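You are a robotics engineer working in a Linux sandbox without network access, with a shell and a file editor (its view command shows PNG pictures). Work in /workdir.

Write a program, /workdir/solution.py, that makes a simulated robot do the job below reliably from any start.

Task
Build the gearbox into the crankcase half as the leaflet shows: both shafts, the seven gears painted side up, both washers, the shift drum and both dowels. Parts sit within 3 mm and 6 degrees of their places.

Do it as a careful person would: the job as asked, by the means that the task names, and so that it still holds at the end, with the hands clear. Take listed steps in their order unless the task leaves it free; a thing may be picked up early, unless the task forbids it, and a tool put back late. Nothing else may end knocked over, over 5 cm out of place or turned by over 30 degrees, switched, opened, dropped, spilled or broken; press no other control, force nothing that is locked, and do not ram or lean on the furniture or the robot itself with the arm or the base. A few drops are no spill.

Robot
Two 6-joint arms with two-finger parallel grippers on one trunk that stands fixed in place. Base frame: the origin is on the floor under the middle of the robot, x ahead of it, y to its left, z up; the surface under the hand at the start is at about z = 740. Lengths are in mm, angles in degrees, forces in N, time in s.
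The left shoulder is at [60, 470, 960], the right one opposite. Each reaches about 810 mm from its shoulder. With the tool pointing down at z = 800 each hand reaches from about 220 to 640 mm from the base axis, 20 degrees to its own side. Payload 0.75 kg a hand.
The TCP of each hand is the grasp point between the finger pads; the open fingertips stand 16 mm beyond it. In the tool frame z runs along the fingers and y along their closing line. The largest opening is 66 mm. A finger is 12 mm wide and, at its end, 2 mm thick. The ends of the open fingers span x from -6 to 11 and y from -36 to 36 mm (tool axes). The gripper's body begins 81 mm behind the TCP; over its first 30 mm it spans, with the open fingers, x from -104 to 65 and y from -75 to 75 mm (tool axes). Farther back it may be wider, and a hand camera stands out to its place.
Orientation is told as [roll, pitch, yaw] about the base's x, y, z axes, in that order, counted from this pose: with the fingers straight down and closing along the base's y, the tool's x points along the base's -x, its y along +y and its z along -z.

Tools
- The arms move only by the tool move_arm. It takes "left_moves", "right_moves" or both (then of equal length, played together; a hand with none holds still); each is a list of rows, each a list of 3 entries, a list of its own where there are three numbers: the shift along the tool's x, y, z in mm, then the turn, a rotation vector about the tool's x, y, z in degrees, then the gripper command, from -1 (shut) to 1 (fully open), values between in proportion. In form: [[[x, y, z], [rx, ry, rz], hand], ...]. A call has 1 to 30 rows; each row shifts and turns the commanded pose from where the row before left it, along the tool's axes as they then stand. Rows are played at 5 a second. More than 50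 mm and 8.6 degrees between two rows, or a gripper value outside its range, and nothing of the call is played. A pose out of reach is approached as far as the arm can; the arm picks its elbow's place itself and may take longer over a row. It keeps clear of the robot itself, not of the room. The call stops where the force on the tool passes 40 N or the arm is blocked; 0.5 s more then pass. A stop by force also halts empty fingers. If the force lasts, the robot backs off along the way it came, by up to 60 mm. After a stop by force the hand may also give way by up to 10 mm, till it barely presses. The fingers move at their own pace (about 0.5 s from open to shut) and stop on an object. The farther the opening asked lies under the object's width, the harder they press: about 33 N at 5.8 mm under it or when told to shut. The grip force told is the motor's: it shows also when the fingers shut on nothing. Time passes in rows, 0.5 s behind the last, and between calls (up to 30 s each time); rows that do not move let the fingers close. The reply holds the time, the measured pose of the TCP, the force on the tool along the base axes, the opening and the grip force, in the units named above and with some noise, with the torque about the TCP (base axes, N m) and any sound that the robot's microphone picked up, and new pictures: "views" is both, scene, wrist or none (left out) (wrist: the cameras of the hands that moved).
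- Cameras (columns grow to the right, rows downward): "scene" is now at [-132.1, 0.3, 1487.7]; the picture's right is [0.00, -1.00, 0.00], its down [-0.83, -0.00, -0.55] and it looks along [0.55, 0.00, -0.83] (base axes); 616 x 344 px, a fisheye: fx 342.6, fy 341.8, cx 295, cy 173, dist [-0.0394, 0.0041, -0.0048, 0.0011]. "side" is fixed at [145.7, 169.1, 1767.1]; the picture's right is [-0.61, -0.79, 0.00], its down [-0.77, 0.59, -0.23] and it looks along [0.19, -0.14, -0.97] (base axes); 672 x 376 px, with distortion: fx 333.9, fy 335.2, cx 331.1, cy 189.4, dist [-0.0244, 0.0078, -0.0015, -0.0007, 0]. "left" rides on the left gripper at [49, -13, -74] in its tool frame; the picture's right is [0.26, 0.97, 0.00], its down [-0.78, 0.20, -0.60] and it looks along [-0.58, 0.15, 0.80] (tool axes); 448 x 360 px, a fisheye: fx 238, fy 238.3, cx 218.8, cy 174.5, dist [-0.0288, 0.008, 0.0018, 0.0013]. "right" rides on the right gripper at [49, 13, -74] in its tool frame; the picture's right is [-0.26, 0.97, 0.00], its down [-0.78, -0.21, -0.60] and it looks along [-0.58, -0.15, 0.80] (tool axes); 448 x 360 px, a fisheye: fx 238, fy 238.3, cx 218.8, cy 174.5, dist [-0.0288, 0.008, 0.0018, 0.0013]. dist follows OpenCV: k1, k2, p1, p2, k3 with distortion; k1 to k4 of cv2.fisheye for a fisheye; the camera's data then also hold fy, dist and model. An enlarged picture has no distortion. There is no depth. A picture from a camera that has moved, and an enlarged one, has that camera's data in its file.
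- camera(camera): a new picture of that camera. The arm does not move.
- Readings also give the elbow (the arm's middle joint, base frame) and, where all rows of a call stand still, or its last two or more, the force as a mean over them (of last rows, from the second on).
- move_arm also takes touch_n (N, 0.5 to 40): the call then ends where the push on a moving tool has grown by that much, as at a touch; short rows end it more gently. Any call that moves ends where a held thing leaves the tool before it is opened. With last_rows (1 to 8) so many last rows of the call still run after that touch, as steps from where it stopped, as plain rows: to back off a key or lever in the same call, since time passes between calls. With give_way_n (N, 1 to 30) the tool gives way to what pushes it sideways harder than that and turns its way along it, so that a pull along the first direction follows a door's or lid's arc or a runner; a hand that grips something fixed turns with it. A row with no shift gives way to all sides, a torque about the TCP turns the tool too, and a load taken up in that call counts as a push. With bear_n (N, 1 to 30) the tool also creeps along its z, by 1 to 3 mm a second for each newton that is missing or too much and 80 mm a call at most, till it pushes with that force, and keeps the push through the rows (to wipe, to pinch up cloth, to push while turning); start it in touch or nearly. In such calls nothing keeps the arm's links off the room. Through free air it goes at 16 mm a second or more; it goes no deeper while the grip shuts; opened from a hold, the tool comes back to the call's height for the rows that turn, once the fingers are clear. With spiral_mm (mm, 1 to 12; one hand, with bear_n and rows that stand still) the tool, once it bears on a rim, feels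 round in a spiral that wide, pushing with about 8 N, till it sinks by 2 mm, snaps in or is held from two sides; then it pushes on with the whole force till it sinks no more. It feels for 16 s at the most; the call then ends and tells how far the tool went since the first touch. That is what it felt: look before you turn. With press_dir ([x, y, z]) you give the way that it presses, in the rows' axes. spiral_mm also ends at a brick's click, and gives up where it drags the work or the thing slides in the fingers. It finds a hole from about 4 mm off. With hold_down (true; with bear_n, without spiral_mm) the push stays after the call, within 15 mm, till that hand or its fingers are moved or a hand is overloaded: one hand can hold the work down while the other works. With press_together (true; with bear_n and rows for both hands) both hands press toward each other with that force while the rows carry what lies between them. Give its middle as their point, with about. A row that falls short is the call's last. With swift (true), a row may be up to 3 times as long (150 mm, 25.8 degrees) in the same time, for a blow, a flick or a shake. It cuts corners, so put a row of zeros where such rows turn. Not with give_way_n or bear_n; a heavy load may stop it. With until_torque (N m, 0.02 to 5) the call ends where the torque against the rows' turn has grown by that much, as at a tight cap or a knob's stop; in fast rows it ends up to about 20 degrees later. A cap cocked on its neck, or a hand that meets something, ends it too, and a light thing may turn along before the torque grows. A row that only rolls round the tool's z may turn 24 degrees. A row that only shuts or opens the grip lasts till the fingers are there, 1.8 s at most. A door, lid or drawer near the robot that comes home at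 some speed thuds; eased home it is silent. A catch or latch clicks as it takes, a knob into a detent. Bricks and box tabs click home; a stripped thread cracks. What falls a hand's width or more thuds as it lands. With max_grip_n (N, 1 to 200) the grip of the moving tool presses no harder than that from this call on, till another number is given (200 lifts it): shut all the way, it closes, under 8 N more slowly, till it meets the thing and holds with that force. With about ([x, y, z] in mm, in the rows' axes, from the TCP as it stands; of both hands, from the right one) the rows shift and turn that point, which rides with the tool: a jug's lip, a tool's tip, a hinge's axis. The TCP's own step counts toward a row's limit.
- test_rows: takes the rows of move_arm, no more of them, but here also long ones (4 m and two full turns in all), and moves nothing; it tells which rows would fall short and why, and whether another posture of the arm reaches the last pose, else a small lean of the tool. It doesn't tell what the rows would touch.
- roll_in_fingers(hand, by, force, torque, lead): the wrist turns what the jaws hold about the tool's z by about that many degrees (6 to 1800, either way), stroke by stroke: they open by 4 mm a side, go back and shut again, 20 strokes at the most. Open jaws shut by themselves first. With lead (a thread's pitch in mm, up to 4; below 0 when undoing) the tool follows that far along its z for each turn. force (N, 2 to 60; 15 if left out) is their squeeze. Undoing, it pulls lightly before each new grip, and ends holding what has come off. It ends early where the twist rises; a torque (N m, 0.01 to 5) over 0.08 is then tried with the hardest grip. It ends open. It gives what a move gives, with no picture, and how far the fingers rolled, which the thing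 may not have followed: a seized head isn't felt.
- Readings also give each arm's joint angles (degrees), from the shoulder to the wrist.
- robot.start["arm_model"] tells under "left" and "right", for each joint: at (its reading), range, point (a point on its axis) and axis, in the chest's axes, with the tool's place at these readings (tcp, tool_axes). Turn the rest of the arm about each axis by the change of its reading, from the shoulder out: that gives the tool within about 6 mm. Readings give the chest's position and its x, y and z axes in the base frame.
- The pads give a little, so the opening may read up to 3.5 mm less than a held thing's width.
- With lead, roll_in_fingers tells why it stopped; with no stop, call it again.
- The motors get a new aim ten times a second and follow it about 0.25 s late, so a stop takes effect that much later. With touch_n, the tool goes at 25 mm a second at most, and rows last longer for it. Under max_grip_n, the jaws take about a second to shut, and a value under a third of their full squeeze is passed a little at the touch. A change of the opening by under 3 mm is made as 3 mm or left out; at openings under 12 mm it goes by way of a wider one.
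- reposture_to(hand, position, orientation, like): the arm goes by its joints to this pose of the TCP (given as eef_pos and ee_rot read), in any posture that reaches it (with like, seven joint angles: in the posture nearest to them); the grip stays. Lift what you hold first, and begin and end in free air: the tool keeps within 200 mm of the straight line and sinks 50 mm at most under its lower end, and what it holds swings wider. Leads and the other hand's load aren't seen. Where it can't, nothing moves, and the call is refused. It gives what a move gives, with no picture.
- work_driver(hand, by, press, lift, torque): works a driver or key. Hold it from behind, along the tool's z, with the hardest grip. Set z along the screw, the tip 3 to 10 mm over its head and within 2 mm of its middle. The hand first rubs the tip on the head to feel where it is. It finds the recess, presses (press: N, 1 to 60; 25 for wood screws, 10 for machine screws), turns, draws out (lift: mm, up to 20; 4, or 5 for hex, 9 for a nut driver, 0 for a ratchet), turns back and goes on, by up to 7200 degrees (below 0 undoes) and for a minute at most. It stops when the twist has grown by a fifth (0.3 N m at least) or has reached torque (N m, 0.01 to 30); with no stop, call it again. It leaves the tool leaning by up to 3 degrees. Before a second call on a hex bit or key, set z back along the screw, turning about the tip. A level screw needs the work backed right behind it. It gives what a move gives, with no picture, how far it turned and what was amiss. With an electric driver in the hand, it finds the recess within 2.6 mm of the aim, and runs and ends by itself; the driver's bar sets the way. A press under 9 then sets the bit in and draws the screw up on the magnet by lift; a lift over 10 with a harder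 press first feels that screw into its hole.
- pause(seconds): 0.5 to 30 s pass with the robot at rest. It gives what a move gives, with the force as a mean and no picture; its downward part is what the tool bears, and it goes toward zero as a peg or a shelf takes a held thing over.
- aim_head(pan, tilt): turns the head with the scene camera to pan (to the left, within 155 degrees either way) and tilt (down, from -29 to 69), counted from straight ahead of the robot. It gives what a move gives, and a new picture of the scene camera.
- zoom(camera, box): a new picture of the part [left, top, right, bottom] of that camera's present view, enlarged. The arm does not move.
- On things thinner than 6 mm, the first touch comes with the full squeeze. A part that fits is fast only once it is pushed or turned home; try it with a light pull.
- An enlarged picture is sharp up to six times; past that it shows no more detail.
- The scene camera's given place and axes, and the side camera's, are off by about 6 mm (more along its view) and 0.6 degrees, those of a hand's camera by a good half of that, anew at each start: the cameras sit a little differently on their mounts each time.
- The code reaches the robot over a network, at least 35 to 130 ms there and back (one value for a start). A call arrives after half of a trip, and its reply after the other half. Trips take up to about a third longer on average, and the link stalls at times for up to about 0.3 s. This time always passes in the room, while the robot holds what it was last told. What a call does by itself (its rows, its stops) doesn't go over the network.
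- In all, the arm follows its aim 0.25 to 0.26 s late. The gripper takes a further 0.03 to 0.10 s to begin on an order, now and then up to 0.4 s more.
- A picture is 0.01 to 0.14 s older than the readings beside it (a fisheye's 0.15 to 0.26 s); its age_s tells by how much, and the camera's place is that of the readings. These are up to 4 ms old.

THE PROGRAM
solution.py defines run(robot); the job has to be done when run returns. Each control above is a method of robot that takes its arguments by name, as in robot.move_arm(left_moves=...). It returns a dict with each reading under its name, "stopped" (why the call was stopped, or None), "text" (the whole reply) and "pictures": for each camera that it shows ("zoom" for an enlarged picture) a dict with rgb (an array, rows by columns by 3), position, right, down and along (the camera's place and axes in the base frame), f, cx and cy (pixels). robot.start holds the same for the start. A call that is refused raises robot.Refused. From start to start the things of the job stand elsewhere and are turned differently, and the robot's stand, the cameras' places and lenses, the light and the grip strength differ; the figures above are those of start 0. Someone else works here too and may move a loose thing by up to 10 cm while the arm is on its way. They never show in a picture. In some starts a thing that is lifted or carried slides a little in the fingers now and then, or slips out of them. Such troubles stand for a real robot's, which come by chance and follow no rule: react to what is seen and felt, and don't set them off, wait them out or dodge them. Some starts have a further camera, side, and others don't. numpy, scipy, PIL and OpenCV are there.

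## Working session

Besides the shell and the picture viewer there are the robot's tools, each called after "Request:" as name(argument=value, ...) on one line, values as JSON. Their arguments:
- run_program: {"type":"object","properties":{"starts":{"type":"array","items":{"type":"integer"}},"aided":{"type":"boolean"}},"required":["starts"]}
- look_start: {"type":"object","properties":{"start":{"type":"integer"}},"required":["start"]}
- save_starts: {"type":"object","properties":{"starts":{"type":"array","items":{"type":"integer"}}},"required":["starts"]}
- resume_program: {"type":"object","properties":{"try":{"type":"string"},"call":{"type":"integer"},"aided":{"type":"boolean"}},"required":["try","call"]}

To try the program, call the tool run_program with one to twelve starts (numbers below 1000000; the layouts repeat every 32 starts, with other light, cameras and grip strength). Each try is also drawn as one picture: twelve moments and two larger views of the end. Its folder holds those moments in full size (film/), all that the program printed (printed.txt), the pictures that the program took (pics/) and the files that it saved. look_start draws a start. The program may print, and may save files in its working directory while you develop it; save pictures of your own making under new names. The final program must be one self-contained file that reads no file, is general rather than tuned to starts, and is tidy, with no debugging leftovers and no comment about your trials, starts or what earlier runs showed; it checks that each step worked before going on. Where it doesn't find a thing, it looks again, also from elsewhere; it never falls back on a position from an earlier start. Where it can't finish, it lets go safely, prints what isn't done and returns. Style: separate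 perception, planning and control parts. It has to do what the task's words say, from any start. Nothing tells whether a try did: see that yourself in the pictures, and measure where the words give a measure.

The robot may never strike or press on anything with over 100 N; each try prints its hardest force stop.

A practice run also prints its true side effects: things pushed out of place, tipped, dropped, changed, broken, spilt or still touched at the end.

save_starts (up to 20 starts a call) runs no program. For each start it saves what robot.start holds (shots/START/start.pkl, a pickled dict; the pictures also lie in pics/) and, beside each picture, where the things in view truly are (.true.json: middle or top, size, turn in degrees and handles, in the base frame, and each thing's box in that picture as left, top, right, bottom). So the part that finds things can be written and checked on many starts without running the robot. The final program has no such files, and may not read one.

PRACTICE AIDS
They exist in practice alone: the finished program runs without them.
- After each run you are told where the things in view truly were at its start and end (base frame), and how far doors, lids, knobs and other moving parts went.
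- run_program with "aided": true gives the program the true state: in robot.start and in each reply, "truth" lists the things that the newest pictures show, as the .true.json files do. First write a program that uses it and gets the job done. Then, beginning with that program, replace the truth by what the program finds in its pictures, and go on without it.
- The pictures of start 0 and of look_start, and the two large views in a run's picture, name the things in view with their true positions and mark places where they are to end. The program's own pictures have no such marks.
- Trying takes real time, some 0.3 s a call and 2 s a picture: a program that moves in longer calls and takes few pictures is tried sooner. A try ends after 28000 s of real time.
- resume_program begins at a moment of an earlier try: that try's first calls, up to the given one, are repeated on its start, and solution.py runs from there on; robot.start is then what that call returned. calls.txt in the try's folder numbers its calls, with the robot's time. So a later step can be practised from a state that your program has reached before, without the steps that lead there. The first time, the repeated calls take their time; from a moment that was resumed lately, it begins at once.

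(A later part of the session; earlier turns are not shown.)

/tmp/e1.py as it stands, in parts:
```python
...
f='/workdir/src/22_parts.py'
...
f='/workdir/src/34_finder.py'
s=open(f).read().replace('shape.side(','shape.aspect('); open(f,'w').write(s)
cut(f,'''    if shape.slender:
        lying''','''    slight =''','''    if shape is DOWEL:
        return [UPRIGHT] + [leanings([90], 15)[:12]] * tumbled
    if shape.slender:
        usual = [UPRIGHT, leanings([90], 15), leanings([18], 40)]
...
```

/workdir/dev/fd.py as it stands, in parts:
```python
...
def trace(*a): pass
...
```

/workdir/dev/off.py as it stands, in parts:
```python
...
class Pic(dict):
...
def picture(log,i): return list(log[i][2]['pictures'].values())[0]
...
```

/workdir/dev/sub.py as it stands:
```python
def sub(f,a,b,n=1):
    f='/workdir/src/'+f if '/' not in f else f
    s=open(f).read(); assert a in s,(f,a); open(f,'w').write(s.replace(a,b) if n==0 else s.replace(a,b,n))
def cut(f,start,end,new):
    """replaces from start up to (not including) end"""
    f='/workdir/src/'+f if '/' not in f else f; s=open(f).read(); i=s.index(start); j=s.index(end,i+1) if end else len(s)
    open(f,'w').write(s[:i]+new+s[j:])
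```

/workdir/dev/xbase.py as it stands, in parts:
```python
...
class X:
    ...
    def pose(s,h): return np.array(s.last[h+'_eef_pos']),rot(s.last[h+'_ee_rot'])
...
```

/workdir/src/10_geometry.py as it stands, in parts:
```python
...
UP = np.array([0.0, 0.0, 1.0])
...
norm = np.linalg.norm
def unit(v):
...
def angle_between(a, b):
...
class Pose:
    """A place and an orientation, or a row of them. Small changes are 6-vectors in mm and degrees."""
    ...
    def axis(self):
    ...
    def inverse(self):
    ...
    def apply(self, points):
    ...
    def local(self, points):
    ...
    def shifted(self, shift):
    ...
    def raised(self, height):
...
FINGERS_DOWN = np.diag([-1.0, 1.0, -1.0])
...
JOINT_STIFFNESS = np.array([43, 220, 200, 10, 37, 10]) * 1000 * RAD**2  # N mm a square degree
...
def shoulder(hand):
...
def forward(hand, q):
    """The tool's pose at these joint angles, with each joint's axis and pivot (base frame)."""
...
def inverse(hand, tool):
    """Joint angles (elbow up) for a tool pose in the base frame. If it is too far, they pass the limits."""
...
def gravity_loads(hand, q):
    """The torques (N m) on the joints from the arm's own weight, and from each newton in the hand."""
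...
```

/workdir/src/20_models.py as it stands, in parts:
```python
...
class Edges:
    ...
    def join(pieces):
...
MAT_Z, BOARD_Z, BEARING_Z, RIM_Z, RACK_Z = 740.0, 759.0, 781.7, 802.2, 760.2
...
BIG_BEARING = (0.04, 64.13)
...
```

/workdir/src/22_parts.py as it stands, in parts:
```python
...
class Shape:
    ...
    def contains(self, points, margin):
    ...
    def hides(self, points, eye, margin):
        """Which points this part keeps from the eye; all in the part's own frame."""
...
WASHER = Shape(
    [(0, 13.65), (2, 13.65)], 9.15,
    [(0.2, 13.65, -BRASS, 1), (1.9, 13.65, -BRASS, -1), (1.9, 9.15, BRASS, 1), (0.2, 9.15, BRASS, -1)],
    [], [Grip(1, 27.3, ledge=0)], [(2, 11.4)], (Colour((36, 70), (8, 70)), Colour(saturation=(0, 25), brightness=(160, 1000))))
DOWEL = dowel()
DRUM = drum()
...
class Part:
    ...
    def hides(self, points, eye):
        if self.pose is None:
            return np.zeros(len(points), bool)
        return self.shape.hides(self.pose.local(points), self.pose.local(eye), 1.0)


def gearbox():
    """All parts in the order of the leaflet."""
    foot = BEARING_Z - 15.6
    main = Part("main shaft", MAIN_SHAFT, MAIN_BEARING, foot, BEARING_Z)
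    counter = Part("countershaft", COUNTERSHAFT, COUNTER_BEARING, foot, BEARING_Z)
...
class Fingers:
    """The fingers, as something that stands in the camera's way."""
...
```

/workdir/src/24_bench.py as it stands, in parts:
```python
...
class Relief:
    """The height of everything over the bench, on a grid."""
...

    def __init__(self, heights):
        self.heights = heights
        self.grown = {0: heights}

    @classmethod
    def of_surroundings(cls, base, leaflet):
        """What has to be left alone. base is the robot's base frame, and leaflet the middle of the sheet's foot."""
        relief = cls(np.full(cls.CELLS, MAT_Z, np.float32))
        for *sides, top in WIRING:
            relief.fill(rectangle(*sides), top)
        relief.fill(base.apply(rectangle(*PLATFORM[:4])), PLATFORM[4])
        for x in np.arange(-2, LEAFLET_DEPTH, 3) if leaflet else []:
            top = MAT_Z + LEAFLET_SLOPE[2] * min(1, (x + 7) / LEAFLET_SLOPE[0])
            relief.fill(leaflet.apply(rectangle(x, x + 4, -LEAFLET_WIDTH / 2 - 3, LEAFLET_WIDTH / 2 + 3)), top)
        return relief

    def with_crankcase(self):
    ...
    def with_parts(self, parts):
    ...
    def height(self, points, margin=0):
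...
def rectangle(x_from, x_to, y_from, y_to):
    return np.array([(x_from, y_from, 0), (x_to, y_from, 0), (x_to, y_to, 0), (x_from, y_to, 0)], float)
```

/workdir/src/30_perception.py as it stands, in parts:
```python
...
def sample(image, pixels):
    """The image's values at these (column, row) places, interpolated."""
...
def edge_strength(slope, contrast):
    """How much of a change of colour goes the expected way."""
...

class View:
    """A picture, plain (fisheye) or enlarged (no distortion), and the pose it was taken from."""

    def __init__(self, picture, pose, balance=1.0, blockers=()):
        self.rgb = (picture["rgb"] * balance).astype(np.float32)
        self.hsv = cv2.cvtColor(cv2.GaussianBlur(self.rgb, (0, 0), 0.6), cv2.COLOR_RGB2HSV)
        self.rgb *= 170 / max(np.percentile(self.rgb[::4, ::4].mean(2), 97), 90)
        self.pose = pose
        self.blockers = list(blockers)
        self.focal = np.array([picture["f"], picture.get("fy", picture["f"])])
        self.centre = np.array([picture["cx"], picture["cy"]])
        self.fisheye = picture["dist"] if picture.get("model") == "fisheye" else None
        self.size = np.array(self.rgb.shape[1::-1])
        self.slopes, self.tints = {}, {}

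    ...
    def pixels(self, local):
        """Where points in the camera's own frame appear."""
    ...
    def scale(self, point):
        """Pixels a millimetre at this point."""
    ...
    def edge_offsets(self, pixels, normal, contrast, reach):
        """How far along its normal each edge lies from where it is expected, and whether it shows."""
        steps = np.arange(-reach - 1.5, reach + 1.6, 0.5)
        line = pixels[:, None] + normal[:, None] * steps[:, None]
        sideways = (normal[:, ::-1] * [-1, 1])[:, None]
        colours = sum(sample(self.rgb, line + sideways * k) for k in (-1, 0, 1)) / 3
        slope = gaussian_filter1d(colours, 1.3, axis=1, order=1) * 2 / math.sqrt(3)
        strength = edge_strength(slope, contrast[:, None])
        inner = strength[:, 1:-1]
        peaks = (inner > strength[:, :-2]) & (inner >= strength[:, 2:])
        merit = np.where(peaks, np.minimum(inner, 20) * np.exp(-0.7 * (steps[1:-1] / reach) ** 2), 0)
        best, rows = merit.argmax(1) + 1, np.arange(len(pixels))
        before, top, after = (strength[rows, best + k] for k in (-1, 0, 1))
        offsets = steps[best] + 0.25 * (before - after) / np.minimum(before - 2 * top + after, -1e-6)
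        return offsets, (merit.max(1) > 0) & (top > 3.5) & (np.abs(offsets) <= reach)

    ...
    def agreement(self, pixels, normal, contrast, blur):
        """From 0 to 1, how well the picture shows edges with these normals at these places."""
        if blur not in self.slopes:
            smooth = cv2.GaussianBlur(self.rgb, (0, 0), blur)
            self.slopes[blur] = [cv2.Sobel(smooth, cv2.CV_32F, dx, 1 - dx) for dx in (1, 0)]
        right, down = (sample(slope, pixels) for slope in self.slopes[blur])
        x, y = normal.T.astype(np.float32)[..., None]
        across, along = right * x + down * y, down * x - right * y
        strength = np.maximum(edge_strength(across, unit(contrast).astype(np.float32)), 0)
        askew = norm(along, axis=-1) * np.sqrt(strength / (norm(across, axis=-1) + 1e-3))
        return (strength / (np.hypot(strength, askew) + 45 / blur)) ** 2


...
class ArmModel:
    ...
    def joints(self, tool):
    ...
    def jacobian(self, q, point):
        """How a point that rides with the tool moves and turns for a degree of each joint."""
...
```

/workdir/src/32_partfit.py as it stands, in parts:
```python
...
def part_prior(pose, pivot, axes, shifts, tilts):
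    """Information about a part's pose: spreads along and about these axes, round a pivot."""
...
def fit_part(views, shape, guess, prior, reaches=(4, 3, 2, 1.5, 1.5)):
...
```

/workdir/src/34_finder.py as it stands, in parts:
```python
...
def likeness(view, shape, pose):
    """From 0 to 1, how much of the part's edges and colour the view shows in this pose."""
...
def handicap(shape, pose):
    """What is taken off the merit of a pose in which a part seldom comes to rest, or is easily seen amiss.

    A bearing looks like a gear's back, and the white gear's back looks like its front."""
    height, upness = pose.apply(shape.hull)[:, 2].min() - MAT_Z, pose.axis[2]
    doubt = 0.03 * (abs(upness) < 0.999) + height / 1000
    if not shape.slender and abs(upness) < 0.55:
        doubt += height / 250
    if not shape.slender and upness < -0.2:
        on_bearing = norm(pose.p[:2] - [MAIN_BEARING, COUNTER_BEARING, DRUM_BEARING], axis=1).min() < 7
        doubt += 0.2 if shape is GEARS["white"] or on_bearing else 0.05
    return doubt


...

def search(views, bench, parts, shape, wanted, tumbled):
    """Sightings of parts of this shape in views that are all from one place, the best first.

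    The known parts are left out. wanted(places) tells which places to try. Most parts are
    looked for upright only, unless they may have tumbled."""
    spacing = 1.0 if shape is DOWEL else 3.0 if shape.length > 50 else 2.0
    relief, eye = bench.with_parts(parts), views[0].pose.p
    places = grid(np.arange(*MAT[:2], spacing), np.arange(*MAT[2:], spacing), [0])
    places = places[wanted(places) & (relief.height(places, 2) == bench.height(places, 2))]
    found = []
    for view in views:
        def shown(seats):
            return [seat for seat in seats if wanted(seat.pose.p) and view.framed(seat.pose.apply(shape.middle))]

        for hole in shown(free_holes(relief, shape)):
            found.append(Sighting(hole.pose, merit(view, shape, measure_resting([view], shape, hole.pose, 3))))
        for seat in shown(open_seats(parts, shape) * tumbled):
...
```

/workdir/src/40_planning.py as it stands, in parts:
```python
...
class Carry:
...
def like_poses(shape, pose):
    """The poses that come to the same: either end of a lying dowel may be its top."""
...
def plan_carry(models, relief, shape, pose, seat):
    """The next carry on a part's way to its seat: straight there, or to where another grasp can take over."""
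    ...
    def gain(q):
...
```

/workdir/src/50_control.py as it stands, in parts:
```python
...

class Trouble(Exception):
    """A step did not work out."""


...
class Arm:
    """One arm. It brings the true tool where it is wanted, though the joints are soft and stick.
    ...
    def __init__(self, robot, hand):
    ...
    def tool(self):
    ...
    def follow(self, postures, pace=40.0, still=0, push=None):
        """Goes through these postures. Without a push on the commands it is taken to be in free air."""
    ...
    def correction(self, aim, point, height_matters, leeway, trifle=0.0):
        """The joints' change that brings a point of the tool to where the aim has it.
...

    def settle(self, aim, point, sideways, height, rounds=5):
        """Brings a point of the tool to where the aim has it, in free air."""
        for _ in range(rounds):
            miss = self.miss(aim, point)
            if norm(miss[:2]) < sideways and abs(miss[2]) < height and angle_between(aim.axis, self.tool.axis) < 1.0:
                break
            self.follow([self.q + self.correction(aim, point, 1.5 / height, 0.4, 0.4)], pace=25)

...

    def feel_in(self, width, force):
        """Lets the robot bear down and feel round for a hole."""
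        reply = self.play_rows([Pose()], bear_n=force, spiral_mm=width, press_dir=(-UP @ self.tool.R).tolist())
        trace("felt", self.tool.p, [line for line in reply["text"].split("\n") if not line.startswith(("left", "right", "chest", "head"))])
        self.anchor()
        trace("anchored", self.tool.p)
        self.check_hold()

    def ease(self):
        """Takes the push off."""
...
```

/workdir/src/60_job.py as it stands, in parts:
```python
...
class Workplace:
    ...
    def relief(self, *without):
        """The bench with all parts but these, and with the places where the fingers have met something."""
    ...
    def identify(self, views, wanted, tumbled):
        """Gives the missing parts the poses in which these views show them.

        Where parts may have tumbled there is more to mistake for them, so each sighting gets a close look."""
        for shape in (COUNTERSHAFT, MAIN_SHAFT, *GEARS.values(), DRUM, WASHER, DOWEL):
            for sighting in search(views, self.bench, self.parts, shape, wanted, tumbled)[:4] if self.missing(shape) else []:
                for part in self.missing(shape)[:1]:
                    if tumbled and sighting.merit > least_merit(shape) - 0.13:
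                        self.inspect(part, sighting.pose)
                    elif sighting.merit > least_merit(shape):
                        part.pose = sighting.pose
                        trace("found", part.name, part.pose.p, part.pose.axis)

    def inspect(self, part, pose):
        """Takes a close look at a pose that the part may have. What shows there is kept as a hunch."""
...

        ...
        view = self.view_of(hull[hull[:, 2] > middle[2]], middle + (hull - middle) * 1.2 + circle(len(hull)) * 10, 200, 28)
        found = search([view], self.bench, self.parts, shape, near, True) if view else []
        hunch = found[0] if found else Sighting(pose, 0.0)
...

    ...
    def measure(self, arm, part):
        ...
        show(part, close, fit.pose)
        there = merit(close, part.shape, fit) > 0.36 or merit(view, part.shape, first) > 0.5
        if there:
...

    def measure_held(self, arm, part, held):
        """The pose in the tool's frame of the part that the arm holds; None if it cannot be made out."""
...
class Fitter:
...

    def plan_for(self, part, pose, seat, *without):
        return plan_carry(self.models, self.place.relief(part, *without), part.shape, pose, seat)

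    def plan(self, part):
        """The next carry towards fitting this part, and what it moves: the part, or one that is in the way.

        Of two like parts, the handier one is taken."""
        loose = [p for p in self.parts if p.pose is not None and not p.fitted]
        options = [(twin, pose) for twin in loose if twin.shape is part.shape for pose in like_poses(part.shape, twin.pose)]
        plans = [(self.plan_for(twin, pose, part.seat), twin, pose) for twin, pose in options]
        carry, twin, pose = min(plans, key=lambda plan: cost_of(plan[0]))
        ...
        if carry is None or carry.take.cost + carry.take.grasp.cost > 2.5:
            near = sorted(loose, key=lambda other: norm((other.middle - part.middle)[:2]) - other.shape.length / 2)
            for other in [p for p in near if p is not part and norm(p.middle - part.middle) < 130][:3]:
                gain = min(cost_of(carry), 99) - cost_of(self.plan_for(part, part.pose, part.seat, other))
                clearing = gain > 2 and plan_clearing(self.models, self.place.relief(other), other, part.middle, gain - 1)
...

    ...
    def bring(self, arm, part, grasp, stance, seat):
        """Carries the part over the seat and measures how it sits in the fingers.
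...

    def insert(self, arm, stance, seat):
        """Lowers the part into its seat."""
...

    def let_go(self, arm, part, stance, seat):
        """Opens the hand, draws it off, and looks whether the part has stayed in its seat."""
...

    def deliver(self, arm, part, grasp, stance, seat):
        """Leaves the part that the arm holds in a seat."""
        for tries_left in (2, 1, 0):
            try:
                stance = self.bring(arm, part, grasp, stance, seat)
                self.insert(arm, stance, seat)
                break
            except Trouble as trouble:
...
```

```bash
cd /workdir; cat > dev/ent2.py <<'E'
exec(open('/workdir/dev/fd.py').read())
rows=[]
def vec(s): return np.array([float(x) for x in s.split()])
for d in sorted(glob.glob('/workdir/runs/02[0-9]_start*')):
    if not os.path.exists(d+'/log.pkl') or d.endswith('022_start4'): continue
    log,_=pickle.load(open(d+'/log.pkl','rb')); M={}; marks=[]; name=''
    for l in open(d+'/trace.txt'):
        m=re.match(r'\s*(\d+)\s+move \d+ \[(.*?)\] miss \[(.*?)\] F \[(.*?)\] lead \[(.*?)\]',l)
        if m: M[int(m[1])]=[vec(m[k]) for k in (2,3,4,5)]
        m=re.match(r'\s*(\d+) plan (.*?) (left|right) ',l)
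        if m: name=m[2].split()[-1]
        if ' over mouth' in l: marks.append((int(l.split()[0]),name))
    for c,name in marks:
        if c+1 not in M or c not in M: continue
        h='left' if 'left_moves' in log[c+1][1] else 'right'
        def Q(i):
            r=log[i][2]; R=Rotation.from_euler('xyz',r[h+'_ee_rot'],degrees=True).as_matrix(); return inverse(h,Pose(r[h+'_eef_pos'],R@FINGERS_DOWN))
        q0,q1=Q(c),Q(c+1); t=forward(h,q0)[0]; out=unit((t.p-shoulder(h))*[1,1,0]); side=np.cross(UP,out)
        load,lev=gravity_loads(h,q0)
        sag=-Arm.SAG*load
        rows.append(dict(run=d[-11:],c=c,name=name,h=h,q0=q0,dq=q1-q0,l0=M[c][3]-sag,l1=M[c+1][3]-sag,miss=np.array([M[c+1][1]@out,M[c+1][1]@side,M[c+1][1][2]]),dp=M[c+1][0]-M[c][0],out=out,F=M[c+1][2],load=load))
pickle.dump(rows,open('/tmp/ent2.pkl','wb'))
for name in ('gear','washer','shaft','countershaft','drum','dowel'):
    R=[r for r in rows if r['name']==name]
    print(name,len(R),'miss',np.mean([r['miss'] for r in R],0),np.std([r['miss'] for r in R],0),'dq',np.mean([r['dq'] for r in R],0))
for r in rows:
    if r['name']=='dowel': print(r['run'],r['c'],r['h'][0],r['q0'][1:3].round(),'miss',r['miss'].round(1),'dz',r['dp'][2].round(1),'dq',r['dq'][[1,2,4]],'l0',r['l0'][[1,2,4]],'l1',r['l1'][[1,2,4]],r['F'][2])
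E
python3 dev/ent2.py
```

```text
gear 126 miss [-0.2   0.06 -0.06] [0.57 0.34 1.74] dq [ 0.01  0.17  0.26  0.03 -0.41 -0.06]
washer 31 miss [-0.26  0.05 -0.18] [0.68 0.24 1.54] dq [ 0.01  0.17  0.23 -0.01 -0.4  -0.03]
shaft 20 miss [-0.44 -0.02 -1.74] [0.62 0.4  1.76] dq [ 0.01  0.09  0.12 -0.05 -0.43  0.11]
countershaft 20 miss [-0.   -0.12 -0.53] [0.52 0.39 1.52] dq [-0.    0.22  0.08  0.12 -0.22 -0.16]
drum 11 miss [-0.26 -0.11 -0.96] [0.62 0.7  1.36] dq [ 0.01  0.06  0.31  0.09 -0.49 -0.14]
dowel 17 miss [-0.71  0.11 -1.22] [0.61 0.16 0.97] dq [ 0.    0.19  0.01 -0.   -0.34 -0.  ]
020_start37 554 l [34. 85.] miss [-0.8 -0.1 -1.4] dz -1.6 dq [ 0.21 -0.04 -0.47] l0 [ 0.18 -0.69  0.41] l1 [ 1.29 -0.53  0.12] 2.5
020_start37 588 r [41. 71.] miss [-1.1  0.2 -2.3] dz -0.7 dq [ 0.06  0.04 -0.4 ] l0 [ 1.12 -0.17  0.08] l1 [ 1.26  0.45 -0.2 ] 3.2
020_start53 646 r [56. 44.] miss [-0.1  0.2 -0.5] dz -2.5 dq [ 0.4  -0.32  0.02] l0 [ 2.2  -2.12  1.09] l1 [ 1.87 -1.24  0.22] 1.6
020_start53 680 r [46. 65.] miss [-0.3 -0.  -3. ] dz 0.0 dq [ 0.03 -0.07  0.  ] l0 [-0.13 -0.37  0.34] l1 [ 1.13  0.31 -0.31] 2.8
020_start63 555 l [34. 84.] miss [-0.5  0.2 -0.3] dz -2.7 dq [ 0.12  0.36 -0.78] l0 [ 0.18  0.31 -0.19] l1 [1.29 0.07 0.21] 3.7
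020_start63 589 r [37. 80.] miss [-0.9  0.2 -0.6] dz -2.4 dq [ 0.23  0.11 -0.64] l0 [ 0.18 -0.26 -0.05] l1 [1.36 0.11 0.08] 3.8
022_start14 1115 r [45. 63.] miss [-0.3  0.   0.2] dz -3.2 dq [ 0.2   0.27 -0.57] l0 [ 1.28  0.29 -0.18] l1 [1.4  0.06 0.08] 4.2
022_start25 2013 r [56. 45.] miss [ 0.1 -0.1  0.1] dz -3.1 dq [ 0.29  0.02 -0.21] l0 [ 1.42 -0.68  0.44] l1 [ 1.33 -0.03 -0.03] 0.3
022_start25 2105 r [55. 65.] miss [-0.7 -0.1 -0.5] dz -2.5 dq [ 0.44 -0.36 -0.04] l0 [ 1.04  0.19 -0.3 ] l1 [ 1.05 -0.11 -0.27] 3.8
023_start68 645 l [49. 57.] miss [-1.  -0.1 -1.1] dz -1.9 dq [ 0.23 -0.06 -0.37] l0 [ 0.2  -0.45  0.25] l1 [ 1.23  0.3  -0.09] 2.9
023_start68 676 r [29. 93.] miss [-1.  -0.1 -1.1] dz -1.9 dq [ 0.2   0.06 -0.47] l0 [ 1.06 -0.39 -0.11] l1 [ 1.31  0.05 -0.06] 3.4
023_start70 605 l [35. 84.] miss [-1.7  0.3 -2.3] dz -0.7 dq [ 0.12 -0.06 -0.45] l0 [ 0.99 -0.28  0.29] l1 [1.15 0.42 0.01] 4.7
023_start70 745 l [34. 84.] miss [-2.2  0.2 -1.9] dz -1.1 dq [ 0.04  0.16 -0.5 ] l0 [1.55 0.39 0.21] l1 [1.52 0.71 0.09] 7.1
023_start74 616 r [55. 45.] miss [-1.2  0.3 -2.2] dz -0.8 dq [ 0.18 -0.17 -0.21] l0 [-1.4   1.39 -0.82] l1 [ 0.66  1.53 -1.  ] 2.4
023_start74 652 r [39. 85.] miss [ 0.2  0.5 -1.2] dz -1.8 dq [-0.04  0.39 -0.52] l0 [-0.14  0.05  0.03] l1 [ 1.19  0.27 -0.14] 3.2
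023_start93 510 l [31. 90.] miss [-0.1  0.2 -0.2] dz -2.8 dq [ 0.37 -0.06 -0.11] l0 [ 0.25 -0.09  0.3 ] l1 [ 1.12  0.13 -0.35] 3.9
023_start93 544 l [49. 60.] miss [-0.4  0.1 -2.5] dz -0.5 dq [ 0.12 -0.09 -0.12] l0 [-0.05 -0.42  0.05] l1 [ 1.26  0.18 -0.25] 3.5
```

```bash
cd /workdir; cat dev/off.py | head -40; cat > dev/g1.py <<'E'
"""effect of local gain / edge smoothing on true and decoy fits"""
exec(open('/workdir/dev/fd.py').read())
from multiprocessing import Pool
P={p.name:p for p in gearbox()}
def jobs():
    for d in sorted(glob.glob('/workdir/runs/02[03]_start*')):
        log,notes=load(d); kinds={}
        for l in open(d+'/trace.txt'):
            w=l.split()
            if len(w)>2 and w[1] in('measure','seated','held'): kinds[int(w[0])]=w[1]
        for n in notes:
            if n[1]=='fit' and n[0] in kinds: yield d,n,kinds[n[0]],dict(picture(log,n[0]))
base_offsets=View.edge_offsets
def variant(v,local,soft):
    v.slopes={}
    g=np.ones(v.rgb.shape[:2],np.float32)
    if local:
        lum=cv2.resize(v.rgb.mean(2),(48,48),interpolation=cv2.INTER_AREA)
        b=cv2.GaussianBlur(cv2.dilate(lum,np.ones((5,5))),(0,0),1)
        g=cv2.resize(np.clip(local/b,1,2.2),v.rgb.shape[1::-1])
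    v.gain=g; v.soft=soft
def edge_offsets(self,pixels,normal,contrast,reach):
    c=self.coarse if self.soft else 1
    steps=np.arange(-reach-1.5*c,reach+1.6*c,0.5)
    line=pixels[:,None]+normal[:,None]*steps[:,None]
    sideways=(normal[:,::-1]*[-1,1])[:,None]*c
    colours=sum(sample(self.rgb,line+sideways*k) for k in(-1,0,1))/3
    slope=gaussian_filter1d(colours,1.3*c,axis=1,order=1)*2/math.sqrt(3)*c**self.soft
    strength=edge_strength(slope,contrast[:,None])*sample(self.gain,pixels)[:,None]
    inner=strength[:,1:-1]
    peaks=(inner>strength[:,:-2])&(inner>=strength[:,2:])
    merit=np.where(peaks,np.minimum(inner,20)*np.exp(-0.7*(steps[1:-1]/reach)**2),0)
    best,rows=merit.argmax(1)+1,np.arange(len(pixels))
    before,top,after=(strength[rows,best+k] for k in(-1,0,1))
    offsets=steps[best]+0.25*(before-after)/np.minimum(before-2*top+after,-1e-6)
    return offsets,(merit.max(1)>0)&(top>3.5)&(np.abs(offsets)<=reach)
View.edge_offsets=edge_offsets
def agreement(self,pixels,normal,contrast,blur):
    if blur not in self.slopes:
        smooth=cv2.GaussianBlur(self.rgb,(0,0),blur)
        self.slopes[blur]=[cv2.Sobel(smooth,cv2.CV_32F,dx,1-dx)*self.gain[...,None] for dx in(1,0)]
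    return base_agreement(self,pixels,normal,contrast,blur)
base_agreement=View.agreement; View.agreement=agreement
V=[(0,0),(130,0),(170,0),(0,1),(130,0.5),(130,1)]
def one(j):
    d,n,kind,pic=j; shape=P[n[2]].shape; k=n[7]; pose=Pose(n[5],n[6])
    bl=[Fingers(Pose(*k['tool']),k['width'])] if 'tool' in k else []
    v=View(Pic(pic),Pose(n[3],n[4]),1,bl); v.coarse=float(np.clip(v.scale(pose.p)/2.5,1,2)); out=[]
    for loc,soft in V:
        variant(v,loc,soft); r=[]
        for sh in([0,0,0],[5,3,0],[-3,5,0]):
            p=pose.shifted(sh); f=fit_part([v],shape,p,part_prior(p,p.p,np.eye(3),(0.5,0.5,0.5),(0.5,0.5,1)),(3,2,1.5,1.5))
            r+=[f.share,likeness(v,shape,f.pose),norm(f.pose.p-p.p)]
        out.append(r)
    return d[-11:],n[0],n[2].split()[-1],kind,np.array(out)
with Pool(2) as Q: R=list(Q.imap(one,jobs(),8))
pickle.dump(R,open('/tmp/g1.pkl','wb'))
for name in('gear','washer','dowel','shaft','countershaft','drum'):
  for kind in('measure','held','seated'):
    A=np.array([r[4] for r in R if r[2]==name and r[3]==kind])
    print(name[:7].ljust(7),kind[:4],len(A),' | '.join(f'{np.percentile(A[:,i,0],15):.2f} {np.median(A[:,i,0]):.2f} L{np.median(A[:,i,1]):.2f} d{np.mean(A[:,i,[3,6]]):.2f}' for i in range(len(V))))
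for r in R:
    if r[0].endswith('start76') and r[1]==469: print(r[4])
E
OMP_NUM_THREADS=1 python3 dev/g1.py
```

```text
"""offline helpers"""
import glob,pickle,os,re,sys,json
import numpy as np, cv2
np.set_printoptions(linewidth=200,suppress=True,precision=2)
def source(pat='src/*.py'): return ''.join(open(f).read() for f in sorted(glob.glob('/workdir/'+pat)))
class Pic(dict):
    def __missing__(s,k):
        if k=='rgb': return cv2.imread(s['file'])[:,:,::-1].copy()
        raise KeyError(k)
def load(run):
    d=glob.glob(f'/workdir/runs/{run}*')[0] if not os.path.isdir(run) else run
    log,notes=pickle.load(open(d+'/log.pkl','rb'))
    files={}
    for f in sorted(glob.glob(d+'/pics/*.png'),key=lambda f:int(os.path.basename(f).split('_')[0])):
        files.setdefault(os.path.basename(f)[:-4].split('_')[1],[]).append(f)
    for n,k,r in log:
        for name in list(r.get('pictures',{})):
            r['pictures'][name]=Pic(r['pictures'][name],file=files[name].pop(0) if files.get(name) else None)
    return log,notes
def picture(log,i): return list(log[i][2]['pictures'].values())[0]
def montage(ims,cols,out,labels=None):
    H=max(i.shape[0] for i in ims);W=max(i.shape[1] for i in ims); rows=(len(ims)+cols-1)//cols
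    M=np.zeros((rows*H,cols*W,3),np.uint8)
    for k,i in enumerate(ims):
        i=np.ascontiguousarray(i)
        if labels is not None: cv2.putText(i,str(labels[k]),(3,14),0,0.5,(255,255,0),1)
        M[k//cols*H:k//cols*H+i.shape[0],k%cols*W:k%cols*W+i.shape[1]]=i
    cv2.imwrite('/workdir/view/'+out,M[:,:,::-1])
gear    meas 99 0.70 0.77 L0.76 d0.12 | 0.70 0.78 L0.76 d0.13 | 0.71 0.78 L0.77 d0.14 | 0.70 0.76 L0.76 d0.13 | 0.67 0.74 L0.76 d0.12 | 0.70 0.76 L0.76 d0.13
gear    held 87 0.52 0.65 L0.66 d0.12 | 0.56 0.68 L0.73 d0.14 | 0.56 0.68 L0.75 d0.15 | 0.52 0.65 L0.66 d0.13 | 0.53 0.64 L0.73 d0.13 | 0.55 0.67 L0.73 d0.14
gear    seat 80 0.53 0.57 L0.39 d0.11 | 0.53 0.58 L0.41 d0.12 | 0.54 0.59 L0.44 d0.14 | 0.51 0.56 L0.39 d0.12 | 0.49 0.55 L0.41 d0.12 | 0.51 0.57 L0.41 d0.13
washer  meas 31 0.42 0.69 L0.89 d0.03 | 0.42 0.69 L0.89 d0.03 | 0.42 0.69 L0.89 d0.04 | 0.42 0.71 L0.89 d0.04 | 0.41 0.71 L0.89 d0.03 | 0.42 0.71 L0.89 d0.04
washer  held 23 0.29 0.48 L0.76 d0.06 | 0.31 0.48 L0.78 d0.06 | 0.34 0.48 L0.80 d0.07 | 0.37 0.49 L0.76 d0.07 | 0.32 0.47 L0.78 d0.06 | 0.37 0.49 L0.78 d0.07
washer  seat 19 0.51 0.56 L0.51 d0.09 | 0.51 0.56 L0.51 d0.09 | 0.50 0.57 L0.51 d0.10 | 0.52 0.56 L0.51 d0.10 | 0.51 0.56 L0.51 d0.09 | 0.52 0.56 L0.51 d0.09
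dowel   meas 21 0.43 0.79 L0.80 d0.12 | 0.43 0.80 L0.82 d0.14 | 0.47 0.81 L0.84 d0.17 | 0.40 0.74 L0.80 d0.13 | 0.38 0.73 L0.82 d0.11 | 0.40 0.74 L0.82 d0.14
dowel   held 16 0.72 0.78 L0.74 d0.11 | 0.75 0.82 L0.77 d0.15 | 0.78 0.82 L0.78 d0.20 | 0.72 0.80 L0.74 d0.14 | 0.73 0.79 L0.77 d0.13 | 0.75 0.81 L0.77 d0.17
dowel   seat 14 0.36 0.48 L0.68 d0.13 | 0.36 0.48 L0.68 d0.13 | 0.36 0.52 L0.71 d0.15 | 0.37 0.51 L0.71 d0.14 | 0.36 0.47 L0.68 d0.13 | 0.37 0.51 L0.71 d0.15
shaft   meas 13 0.72 0.76 L0.82 d0.11 | 0.77 0.80 L0.84 d0.13 | 0.78 0.82 L0.85 d0.14 | 0.75 0.78 L0.82 d0.12 | 0.75 0.79 L0.83 d0.12 | 0.77 0.81 L0.83 d0.13
shaft   held 14 0.56 0.70 L0.53 d0.33 | 0.60 0.72 L0.56 d0.35 | 0.64 0.73 L0.57 d0.37 | 0.56 0.70 L0.53 d0.33 | 0.60 0.72 L0.56 d0.35 | 0.60 0.72 L0.56 d0.35
shaft   seat 12 0.75 0.79 L0.35 d0.19 | 0.76 0.79 L0.35 d0.20 | 0.77 0.80 L0.36 d0.21 | 0.75 0.78 L0.35 d0.20 | 0.75 0.77 L0.35 d0.19 | 0.75 0.78 L0.35 d0.20
counter meas 12 0.82 0.87 L0.89 d0.15 | 0.82 0.87 L0.89 d0.16 | 0.83 0.87 L0.90 d0.17 | 0.82 0.85 L0.89 d0.16 | 0.81 0.84 L0.89 d0.15 | 0.82 0.85 L0.89 d0.17
counter held 13 0.65 0.80 L0.27 d0.31 | 0.67 0.82 L0.30 d0.33 | 0.72 0.83 L0.31 d0.35 | 0.66 0.79 L0.27 d0.31 | 0.68 0.81 L0.29 d0.33 | 0.69 0.82 L0.29 d0.33
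counter seat 12 0.77 0.82 L0.34 d0.18 | 0.77 0.83 L0.35 d0.19 | 0.79 0.83 L0.36 d0.21 | 0.77 0.81 L0.34 d0.20 | 0.76 0.80 L0.35 d0.18 | 0.78 0.82 L0.35 d0.20
drum    meas 12 0.33 0.65 L0.74 d0.10 | 0.35 0.65 L0.75 d0.11 | 0.39 0.66 L0.77 d0.13 | 0.34 0.65 L0.74 d0.11 | 0.35 0.65 L0.75 d0.11 | 0.38 0.66 L0.75 d0.12
drum    held 11 0.49 0.57 L0.62 d0.10 | 0.61 0.65 L0.71 d0.12 | 0.63 0.67 L0.73 d0.13 | 0.53 0.59 L0.62 d0.11 | 0.59 0.63 L0.70 d0.11 | 0.62 0.67 L0.70 d0.13
drum    seat 7 0.51 0.63 L0.49 d0.09 | 0.64 0.69 L0.54 d0.12 | 0.69 0.71 L0.55 d0.14 | 0.56 0.67 L0.49 d0.11 | 0.62 0.69 L0.54 d0.11 | 0.68 0.71 L0.54 d0.13
[[0.26 0.28 0.18 0.06 0.11 0.14 0.06 0.04 0.27]
 [0.32 0.45 0.08 0.12 0.16 0.18 0.06 0.05 0.28]
 [0.38 0.58 0.7  0.13 0.17 0.15 0.06 0.06 0.27]
 [0.29 0.29 0.06 0.08 0.11 0.07 0.06 0.04 0.31]
 [0.32 0.44 0.04 0.13 0.16 0.09 0.05 0.06 0.24]
 [0.37 0.44 0.05 0.12 0.15 0.12 0.08 0.09 0.42]]
```

```bash
cd /workdir; cat > /tmp/e.py <<'E'
exec(open('/workdir/dev/sub.py').read())
# C local gain
sub('30_perception.py','''        self.pose = pose
        self.blockers''','''        self.gain = shade_gain(self.rgb)
        self.pose = pose
        self.blockers''')
sub('30_perception.py','''class View:''','''def shade_gain(rgb):
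    """For each pixel, the factor that makes edges in the dark count as much as those in the light."""
    coarse = cv2.resize(rgb.mean(2), (48, 48), interpolation=cv2.INTER_AREA)
    brightest = cv2.GaussianBlur(cv2.dilate(coarse, np.ones((5, 5))), (0, 0), 1)
    return cv2.resize(np.clip(170 / (brightest + 1), 1, 2.2), rgb.shape[1::-1])


class View:''')
sub('30_perception.py','strength = edge_strength(slope, contrast[:, None])','strength = edge_strength(slope, contrast[:, None]) * sample(self.gain, pixels)[:, None]')
sub('30_perception.py','[cv2.Sobel(smooth, cv2.CV_32F, dx, 1 - dx) for dx in (1, 0)]','[cv2.Sobel(smooth, cv2.CV_32F, dx, 1 - dx) * self.gain[..., None] for dx in (1, 0)]')
# D
sub('24_bench.py','''    def __init__(self, heights):
        self.heights = heights
        self.grown = {0: heights}
''','''    def __init__(self, heights=None):
        self.heights = np.full(self.CELLS, MAT_Z, np.float32) if heights is None else heights
        self.grown = {0: self.heights}
''')
sub('24_bench.py','relief = cls(np.full(cls.CELLS, MAT_Z, np.float32))','relief = cls()')
sub('24_bench.py','''(x_from, y_to, 0)], float)
''','''(x_from, y_to, 0)], float)


RESTING_GROUND = Relief().with_crankcase()
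''')
sub('34_finder.py','def search(views, bench, parts, shape, wanted, tumbled):','def search(views, parts, shape, wanted, tumbled):')
sub('34_finder.py','''    looked for upright only, unless they may have tumbled."""''','''    looked for upright only, unless they may have tumbled."""''')
sub('34_finder.py','''    relief, eye = bench.with_parts(parts), views[0].pose.p
''','''    relief, eye = ground_for(shape, parts), views[0].pose.p
''')
sub('34_finder.py','== bench.height(places, 2))]','== RESTING_GROUND.height(places, 2))]')
sub('34_finder.py','''def search(views,''','''def ground_for(shape, parts):
    """What a part of this shape can rest on. A washer fits under the body of a drum that stands on the mat."""
    def overhangs(part):
        return part.shape is DRUM and part.pose is not None and part.pose.p[2] < MAT_Z + 3 and part.pose.axis[2] > 0.99

    return RESTING_GROUND.with_parts([part for part in parts if not (shape is WASHER and overhangs(part))])


def search(views,''')
sub('60_job.py','search(views, self.bench, self.parts,','search(views, self.parts,')
sub('60_job.py','search([view], self.bench, self.parts,','search([view], self.parts,')
# F
sub('34_finder.py','''    A bearing looks like a gear's back, and the white gear's back looks like its front."""''','''    The bearings look like a gear's back or like dowels, and the white gear's back looks like its front."""''')
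sub('34_finder.py','''    return doubt
''','''    if shape is DOWEL and norm(pose.apply(shape.middle)[:2] - BIG_BEARING) < 30:
        doubt += 0.2
    return doubt
''')
# G
sub('60_job.py','merit(close, part.shape, fit) > 0.36 or merit(view, part.shape, first) > 0.5','merit(close, part.shape, fit) > 0.38 or fit.share > 0.65 or merit(view, part.shape, first) > 0.52')
# E
sub('22_parts.py','''        return self.shape.hides(self.pose.local(points), self.pose.local(eye), 1.0)
''','''        return self.shape.hides(self.pose.local(points), self.pose.local(eye), 1.0)

    def is_over(self, shape, pose):
        """Whether it is in the way of a part that goes straight up from this pose, or down into it."""
        hull = self.pose.local(pose.apply(shape.hull))
        return any(self.shape.contains(hull + self.pose.R[2] * rise, -1.5).any() for rise in range(6, 40, 6))
''')
sub('60_job.py','''    def plan_for(self, part, pose, seat, *without):
        return plan_carry(self.models, self.place.relief(part, *without), part.shape, pose, seat)
''','''    def loose(self):
        return [part for part in self.parts if part.pose is not None and not part.fitted]

    def plan_for(self, part, pose, seat, *without):
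        others = [other for other in self.loose() if other not in (part, *without)]
        if any(other.is_over(part.shape, place) for other in others for place in (pose, seat.pose)):
            return None
        return plan_carry(self.models, self.place.relief(part, *without), part.shape, pose, seat)
''')
sub('60_job.py','''        loose = [p for p in self.parts if p.pose is not None and not p.fitted]
        options = [(twin, pose) for twin in loose if twin.shape is part.shape for pose in like_poses(part.shape, twin.pose)]
''','''        twins = [twin for twin in self.loose() if twin.shape is part.shape]
        options = [(twin, pose) for twin in twins for pose in like_poses(part.shape, twin.pose)]
''')
sub('60_job.py','''            near = sorted(loose, key=lambda other: norm((other.middle - part.middle)[:2]) - other.shape.length / 2)
            for other in [p for p in near if p is not part and norm(p.middle - part.middle) < 130][:3]:
''','''            for other in self.neighbours(part)[:3]:
''')
sub('60_job.py','''    def plan(self, part):''','''    def neighbours(self, part):
        """The loose parts near this one or near its seat, the nearest first."""
        def gap(other):
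            return min(norm((other.middle - place)[:2]) for place in (part.middle, part.seat.pose.p)) - other.shape.length / 2

        return sorted((other for other in self.loose() if other is not part and gap(other) < 100), key=gap)

    def plan(self, part):''')
# A
cut('50_control.py','    def settle(self','    def feel_in','''    def settle(self, aim, point, sideways, height, rounds=5, slant=UP):
        """Brings a point of the tool to where the aim has it, or near there on a slanting line, in free air."""
        for _ in range(rounds):
            left = self.miss(aim, point)[2]
            goal = aim.shifted((UP - slant) * np.clip(left, -height, height))
            near = norm(self.miss(goal, point)[:2]) < sideways and abs(left) < height
            if near and angle_between(aim.axis, self.tool.axis) < 1.0:
                break
            self.follow([self.q + self.correction(goal, point, 1.5 / height, 0.4, 0.4)], pace=25)

    def slide(self, aim, point, step, force, near=0.7, play=0.0, joints=ALL_JOINTS):
        """Takes a point of the tool up or down till it is near the aim, a step at a time.

        A sideways miss within the play is left, so that a hole or a shaft can guide the part.
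        It gives up where it is stuck and pushes with this force. Returns the height that is left."""
        way, push, stuck = np.sign(self.miss(aim, point)[2]), 0.0, 0
        for _ in range(60):
            miss = self.miss(aim, point)
            left, pressure = way * miss[2], -way * (self.force[2] + self.payload)
            if left < near or (stuck > 1 and pressure > force) or pressure > force + 8 or stuck > 7:
                break
            rise = self.model.jacobian(self.q, self.tool.apply(point))[2] * joints
            yielding = (rise**2 / JOINT_STIFFNESS).sum()
            stride = min(left, step, yielding * (4 if pressure > force - 2 else 16))
            excused = miss * [1, 1, 0] * min(1, play / (norm(miss[:2]) + 1e-6))
            move = self.correction(aim.raised(-way * (left - stride)).shifted(-excused), point, 6, 1.2)
            if not joints.all():
                move = way * stride * rise / (rise @ rise)
            self.follow([self.q + move], 8, push=way * push * rise / JOINT_STIFFNESS)
            lag = stride - (left - way * self.miss(aim, point)[2])
            stuck = stuck + 1 if lag > 0.6 * stride else 0
            push = max(-1.0, push + 0.6 * lag / yielding + 0.8 * (stuck > 1))
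        return way * self.miss(aim, point)[2]

    def enter(self, mouth, point, tolerance):
        """Takes a point of the tool down through where the pose `mouth` has it. Tells whether it got through.

        Joints that move together stick and start unevenly. So the shoulder alone makes the last
        stretch, on an arc that is laid through the mouth beforehand."""
        arc = self.model.jacobian(self.q, mouth.apply(point))[:3, 1]
        slant = arc / arc[2]
        self.slide(mouth.shifted(slant * 4), point, 3, 8, 1.5)
        self.settle(mouth.shifted(slant * 4), point, tolerance, 2.5, 5, slant)
        trace("over mouth", self.miss(mouth, point) - (slant - UP) * self.miss(mouth, point)[2])
        return self.slide(mouth.raised(-4), point, 3, 9, 1.2, joints=SHOULDER_ALONE) < 1.5

''')
sub('50_control.py','''class Trouble(Exception):''','''ALL_JOINTS, SHOULDER_ALONE = np.ones(6), np.eye(6)[1]


class Trouble(Exception):''')
cut('60_job.py','    def insert(self','    def let_go','''    def insert(self, arm, part, stance, seat, feel):
        """Lowers the part into its seat. If it does not go in at once, it may feel for the way."""
        aim, held = stance.tool, stance.grasp.held
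        foot, depth = held.p, seat.mouth - (aim @ held).p[2]
        arm.settle(aim.raised(depth + 11), foot, 2.0, 5)
        if seat.depth == 0:
            arm.settle(aim.raised(5), foot, 3, 3)
            arm.slide(aim.raised(-2), foot, 2.5, 7, 0.9, 1.5)
        else:
            entered = arm.enter(aim.raised(depth), foot, 0.9 if seat.carrier else 0.5)
            trace("entered", 0 if entered else 9, arm.miss(aim.raised(depth), foot), arm.force)
            if not entered and feel:
                arm.feel_in(3, 6)
                now, miss = self.place.measure_held(arm, part, held), arm.miss(aim.raised(depth), foot)
                entered = now and angle_between(now.axis, held.axis) < 8 and miss[2] > 2.5 and norm(miss[:2]) < 5
            if not entered:
                raise Trouble("it does not find its way in")
            left = arm.slide(aim, foot, 12 if seat.carrier else 4, 11, 2 if seat.carrier else 1, 0.7)
            trace("down", round(left, 1), arm.miss(aim, foot), arm.force)
            if left > max(3.5, depth - 8):
                raise Trouble("it does not go in")
        if arm.force[2] + arm.payload > 4:
            arm.ease()

''')
sub('60_job.py','''        for tries_left in (2, 1, 0):
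            try:
                stance = self.bring(arm, part, grasp, stance, seat)
                self.insert(arm, stance, seat)''','''        for tries_left in (3, 2, 1, 0):
            try:
                stance = self.bring(arm, part, grasp, stance, seat)
                self.insert(arm, part, stance, seat, tries_left < 2)''')
sub('60_job.py','''                self.insert(arm, stance, seat)
                self.let_go''','''                self.insert(arm, part, stance, seat, True)
                self.let_go''')
E
python3 /tmp/e.py; grep -n "search(" dev/*.py | cut -c1-150; cat dev/f8.py | head -50; grep -n "def " dev/ch1.py dev/drop2.py; ls dev
```

```text
dev/d2.py:6:ALL=[D for D in ALL if re.search(pat,f"{D['run']}:{D['call']} {D['name']} t{D['t']['tilt']}") and odd(D)]
dev/d2.py:15:        search([v],bench,parts,part.shape,wanted,True)
dev/d3.py:4:    if D['t'] is None or D['mid'][2]<700 or not re.search(sys.argv[1],f"{D['run']}:{D['call']} {D['name']} t{D['t']['tilt']}"): continue
dev/d5.py:5:ALL=[D for D in ALL if re.search(pat,f"{D['run']}:{D['call']} {D['name']} t{D['t']['tilt']}") and D['vn'] and D['vn'][-1][3]==150]
dev/d5.py:10:    S=search([v],bench,parts,part.shape,wanted,True); ims=[]
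dev/d5.py:19:            S=search([v],bench,parts,sh,wanted,True)
dev/e1.py:8:        if a[1]=='fit' and b[1]=='itruth' and a[0]==b[0] and lo<=a[0]<=hi and re.search(pat,a[2]): yield run,dict(picture(log,a[0])),a,b
dev/e1.py:17:    S=search([v],bench,parts,shape,lambda P: norm(P[...,:2]-mid[:2],axis=-1)<15,True)
dev/ent.py:11:        v=lambda: np.array([float(x) for x in re.search(r'\[(.*?)\]',l)[1].split()])
dev/ent.py:14:        if ' felt ' in l and cur: cur['felt']=re.search(r'first touch: (\[.*?\])',l)[1] if 'first touch' in l else 'x'
dev/f4.py:13:        if not re.search(pat,name): continue
dev/f8.py:11:                for p,pose in zip(ps,[s.pose for s in search(views,bench,parts,shape,low,False) if s.merit>least_merit(shape)]): p.pose=p
dev/f9.py:12:        S=search(views,bench,parts,shape,low,False)
dev/fits.py:9:        if n[1]=='fit' and lo<=n[0]<=hi and re.search(pat,n[2]):
dev/h10.py:17:with Pool(2) as P: R=sum(P.map(one,[h for h in H if h['i'] not in (512,516,520,523,478,578,581,476,501,518) and re.search(sys.argv[1],h[
dev/h11.py:11:with Pool(2) as P: R=[r for r in P.map(one,[h for h in H if h['i'] not in (512,516,520,523,478,578,581,476,501,518) and re.search('gear|
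dev/h4.py:11:with Pool(2) as P: R=P.map(one,[h for h in H if re.search(sys.argv[1],h['name'])])
dev/h7.py:4:    if re.search(sys.argv[1],h['name']) and len(ims)<int(sys.argv[2]):
exec(open('/workdir/dev/fd.py').read())
from multiprocessing import Pool
def one(d):
    D=data(d); parts=gearbox(); bench=D['bench']; t0=time.time(); out=[]
    low=lambda places: bench.height(places,-2)<RACK_Z+2
    def ident(views,tag):
        for v in views: v.blockers=v.blockers+parts
        for shape in (COUNTERSHAFT, MAIN_SHAFT, *GEARS.values(), DRUM, WASHER, DOWEL):
            ps=[p for p in parts if p.pose is None and p.shape is shape]
            if ps:
                for p,pose in zip(ps,[s.pose for s in search(views,bench,parts,shape,low,False) if s.merit>least_merit(shape)]): p.pose=pose; p.tag=tag
    ident(D['tiles'],'t')
    for k,v in enumerate(D['hands'][1::2]): ident([v],f'h{k}')
    for p in parts:
        key={'gear':p.name.replace(' gear',' marked gear'),'washer':'thrust washer','dowel':'case dowel'}.get(p.name.split()[-1],p.name)
        if p.pose is None: out.append(f'{p.name} MISSING'); continue
        e=min([norm(t['b']-p.middle) for t in D['truth'] if t['name']==key],default=-1)
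        if e>3 or e<0 or p.tag!='t': out.append(f'{p.name} {p.tag} {e:.1f}')
    return f"{d[-7:]} {time.time()-t0:.0f}s "+' | '.join(out)
with Pool(2) as P:
    for l in P.imap(one,RUNS): print(l,flush=True)
dev/ch1.py:1:def choose(part, rng):
dev/drop2.py:5:def _let_fall(arm):
dev/drop2.py:9:def _send_raw(arm, commands):
dev/drop2.py:13:def send(arm, commands, **options):
dev/drop2.py:25:def _key(part): return {'gear': part.name.replace(' gear', ' marked gear'), 'washer': 'thrust washer', 'dowel': 'case dowel'}.get(part.name.split()[-1], part.name)
dev/drop2.py:27:def tell(part, tag):
dev/drop2.py:30:def inspect(place, part, pose):
dev/drop2.py:35:def measure(place, arm, part):
dev/drop2.py:38:def tumble(fitter, part, tilt):
dev/drop2.py:46:def main(robot):
ba.py
base.py
boot.pkl
calls.py
ch1.py
d1.py
d2.py
d3.py
d4.py
d5.py
dd.py
drop1.py
drop2.py
e1.py
e2.py
e3.py
ent.py
ent2.py
exp1.py
exp10.py
exp2.py
exp3.py
exp4.py
exp5.py
exp5b.py
exp6.py
exp7.py
exp8.py
exp9.py
f1.py
f10.py
f2.py
f3.py
f4.py
f5.py
f6.py
f7.py
f8.py
f9.py
fd.py
fits.py
g1.py
g2.py
h1.py
h10.py
h11.py
h12.py
h13.py
h2.py
h3.py
h4.py
h5.py
h6.py
h7.py
h8.py
h9.py
held.pkl
j1.py
j10.py
j2.py
j3.py
j4.py
j5.py
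j6.py
j7.py
j8.py
j9.py
kin.py
layouts.py
leaf.pkl
leaf.py
map.py
mk.sh
mont.py
mt.py
off.py
p1.py
p10.py
p2.py
p3.py
p4.py
p5.py
p6.py
p7.py
p8.py
p9.py
pics.py
q1.py
q2.py
q3.py
q4.py
q5.py
rec.py
replay.py
rows.py
s1.py
s2.py
slips.py
st.py
st2.py
st3.py
st4.py
steps.pkl
sub.py
t.sh
t1.py
t10.py
t11.py
t12.py
t13.py
t14.py
t2.py
t3.py
t4.py
t5.py
t6.py
t7.py
t8.py
t9.py
truths.py
vis0.py
xbase.py
```

```bash
cd /workdir; cat > /tmp/e.py <<'E'
exec(open('/workdir/dev/sub.py').read())
sub('50_control.py','''            goal = aim.shifted((UP - slant) * np.clip(left, -height, height))
            near = norm(self.miss(goal, point)[:2]) < sideways and abs(left) < height
            if near and angle_between(aim.axis, self.tool.axis) < 1.0:''','''            goal = aim.shifted(-slant * left) if abs(left) < height else aim
            if norm(self.miss(goal, point)) < sideways and angle_between(aim.axis, self.tool.axis) < 1.0:''')
for f in ('f8','f9','e1'):
    s=open(f'/workdir/dev/{f}.py').read().replace('search(views,bench,parts','search(views,parts').replace('search([v],bench,parts','search([v],parts'); open(f'/workdir/dev/{f}.py','w').write(s)
E
python3 /tmp/e.py; export OMP_NUM_THREADS=1; time python3 dev/f8.py; cat dev/f9.py
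```

```text
_start2 30s 
_start3 32s right dowel h1 0.4
_start4 31s right dowel h4 1.1
start10 29s right dowel h2 0.7
start11 30s 
start12 27s 
start13 27s 
start14 37s 
start16 41s 
start17 32s right dowel h2 0.3
start25 35s 
start26 38s 
exec(open('/workdir/dev/fd.py').read())
from multiprocessing import Pool
def one(d):
    D=data(d); parts=gearbox(); bench=D['bench']; out=[]
    low=lambda places: bench.height(places,-2)<RACK_Z+2
    views=D['tiles']
    for v in views: v.blockers=v.blockers+parts
    for shape in (COUNTERSHAFT, MAIN_SHAFT, *GEARS.values(), DRUM, WASHER, DOWEL):
        ps=[p for p in parts if p.shape is shape]; p=ps[0]
        key={'gear':p.name.replace(' gear',' marked gear'),'washer':'thrust washer','dowel':'case dowel'}.get(p.name.split()[-1],p.name)
        T=[t['b'] for t in D['truth'] if t['name']==key]
        S=search(views,parts,shape,low,False)
        good=[s for s in S if min([norm(t-s.pose.apply(shape.middle)) for t in T],default=0)<7]; bad=[s for s in S if s not in good]
        for p,s in zip(ps,good): p.pose=s.pose
        out.append(f"{key.split()[-1 if 'gear' not in key else 0][:3]} "+','.join(f'{s.merit*100:.0f}' for s in good)+(f'/{bad[0].merit*100:.0f}' if bad and bad[0].merit>0.25 else ''))
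    return f"{d[-7:]} "+' '.join(out)
with Pool(2) as P:
    for l in P.imap(one,RUNS): print(l,flush=True)
real	3m20.857s
user	6m25.386s
sys	0m3.661s
```

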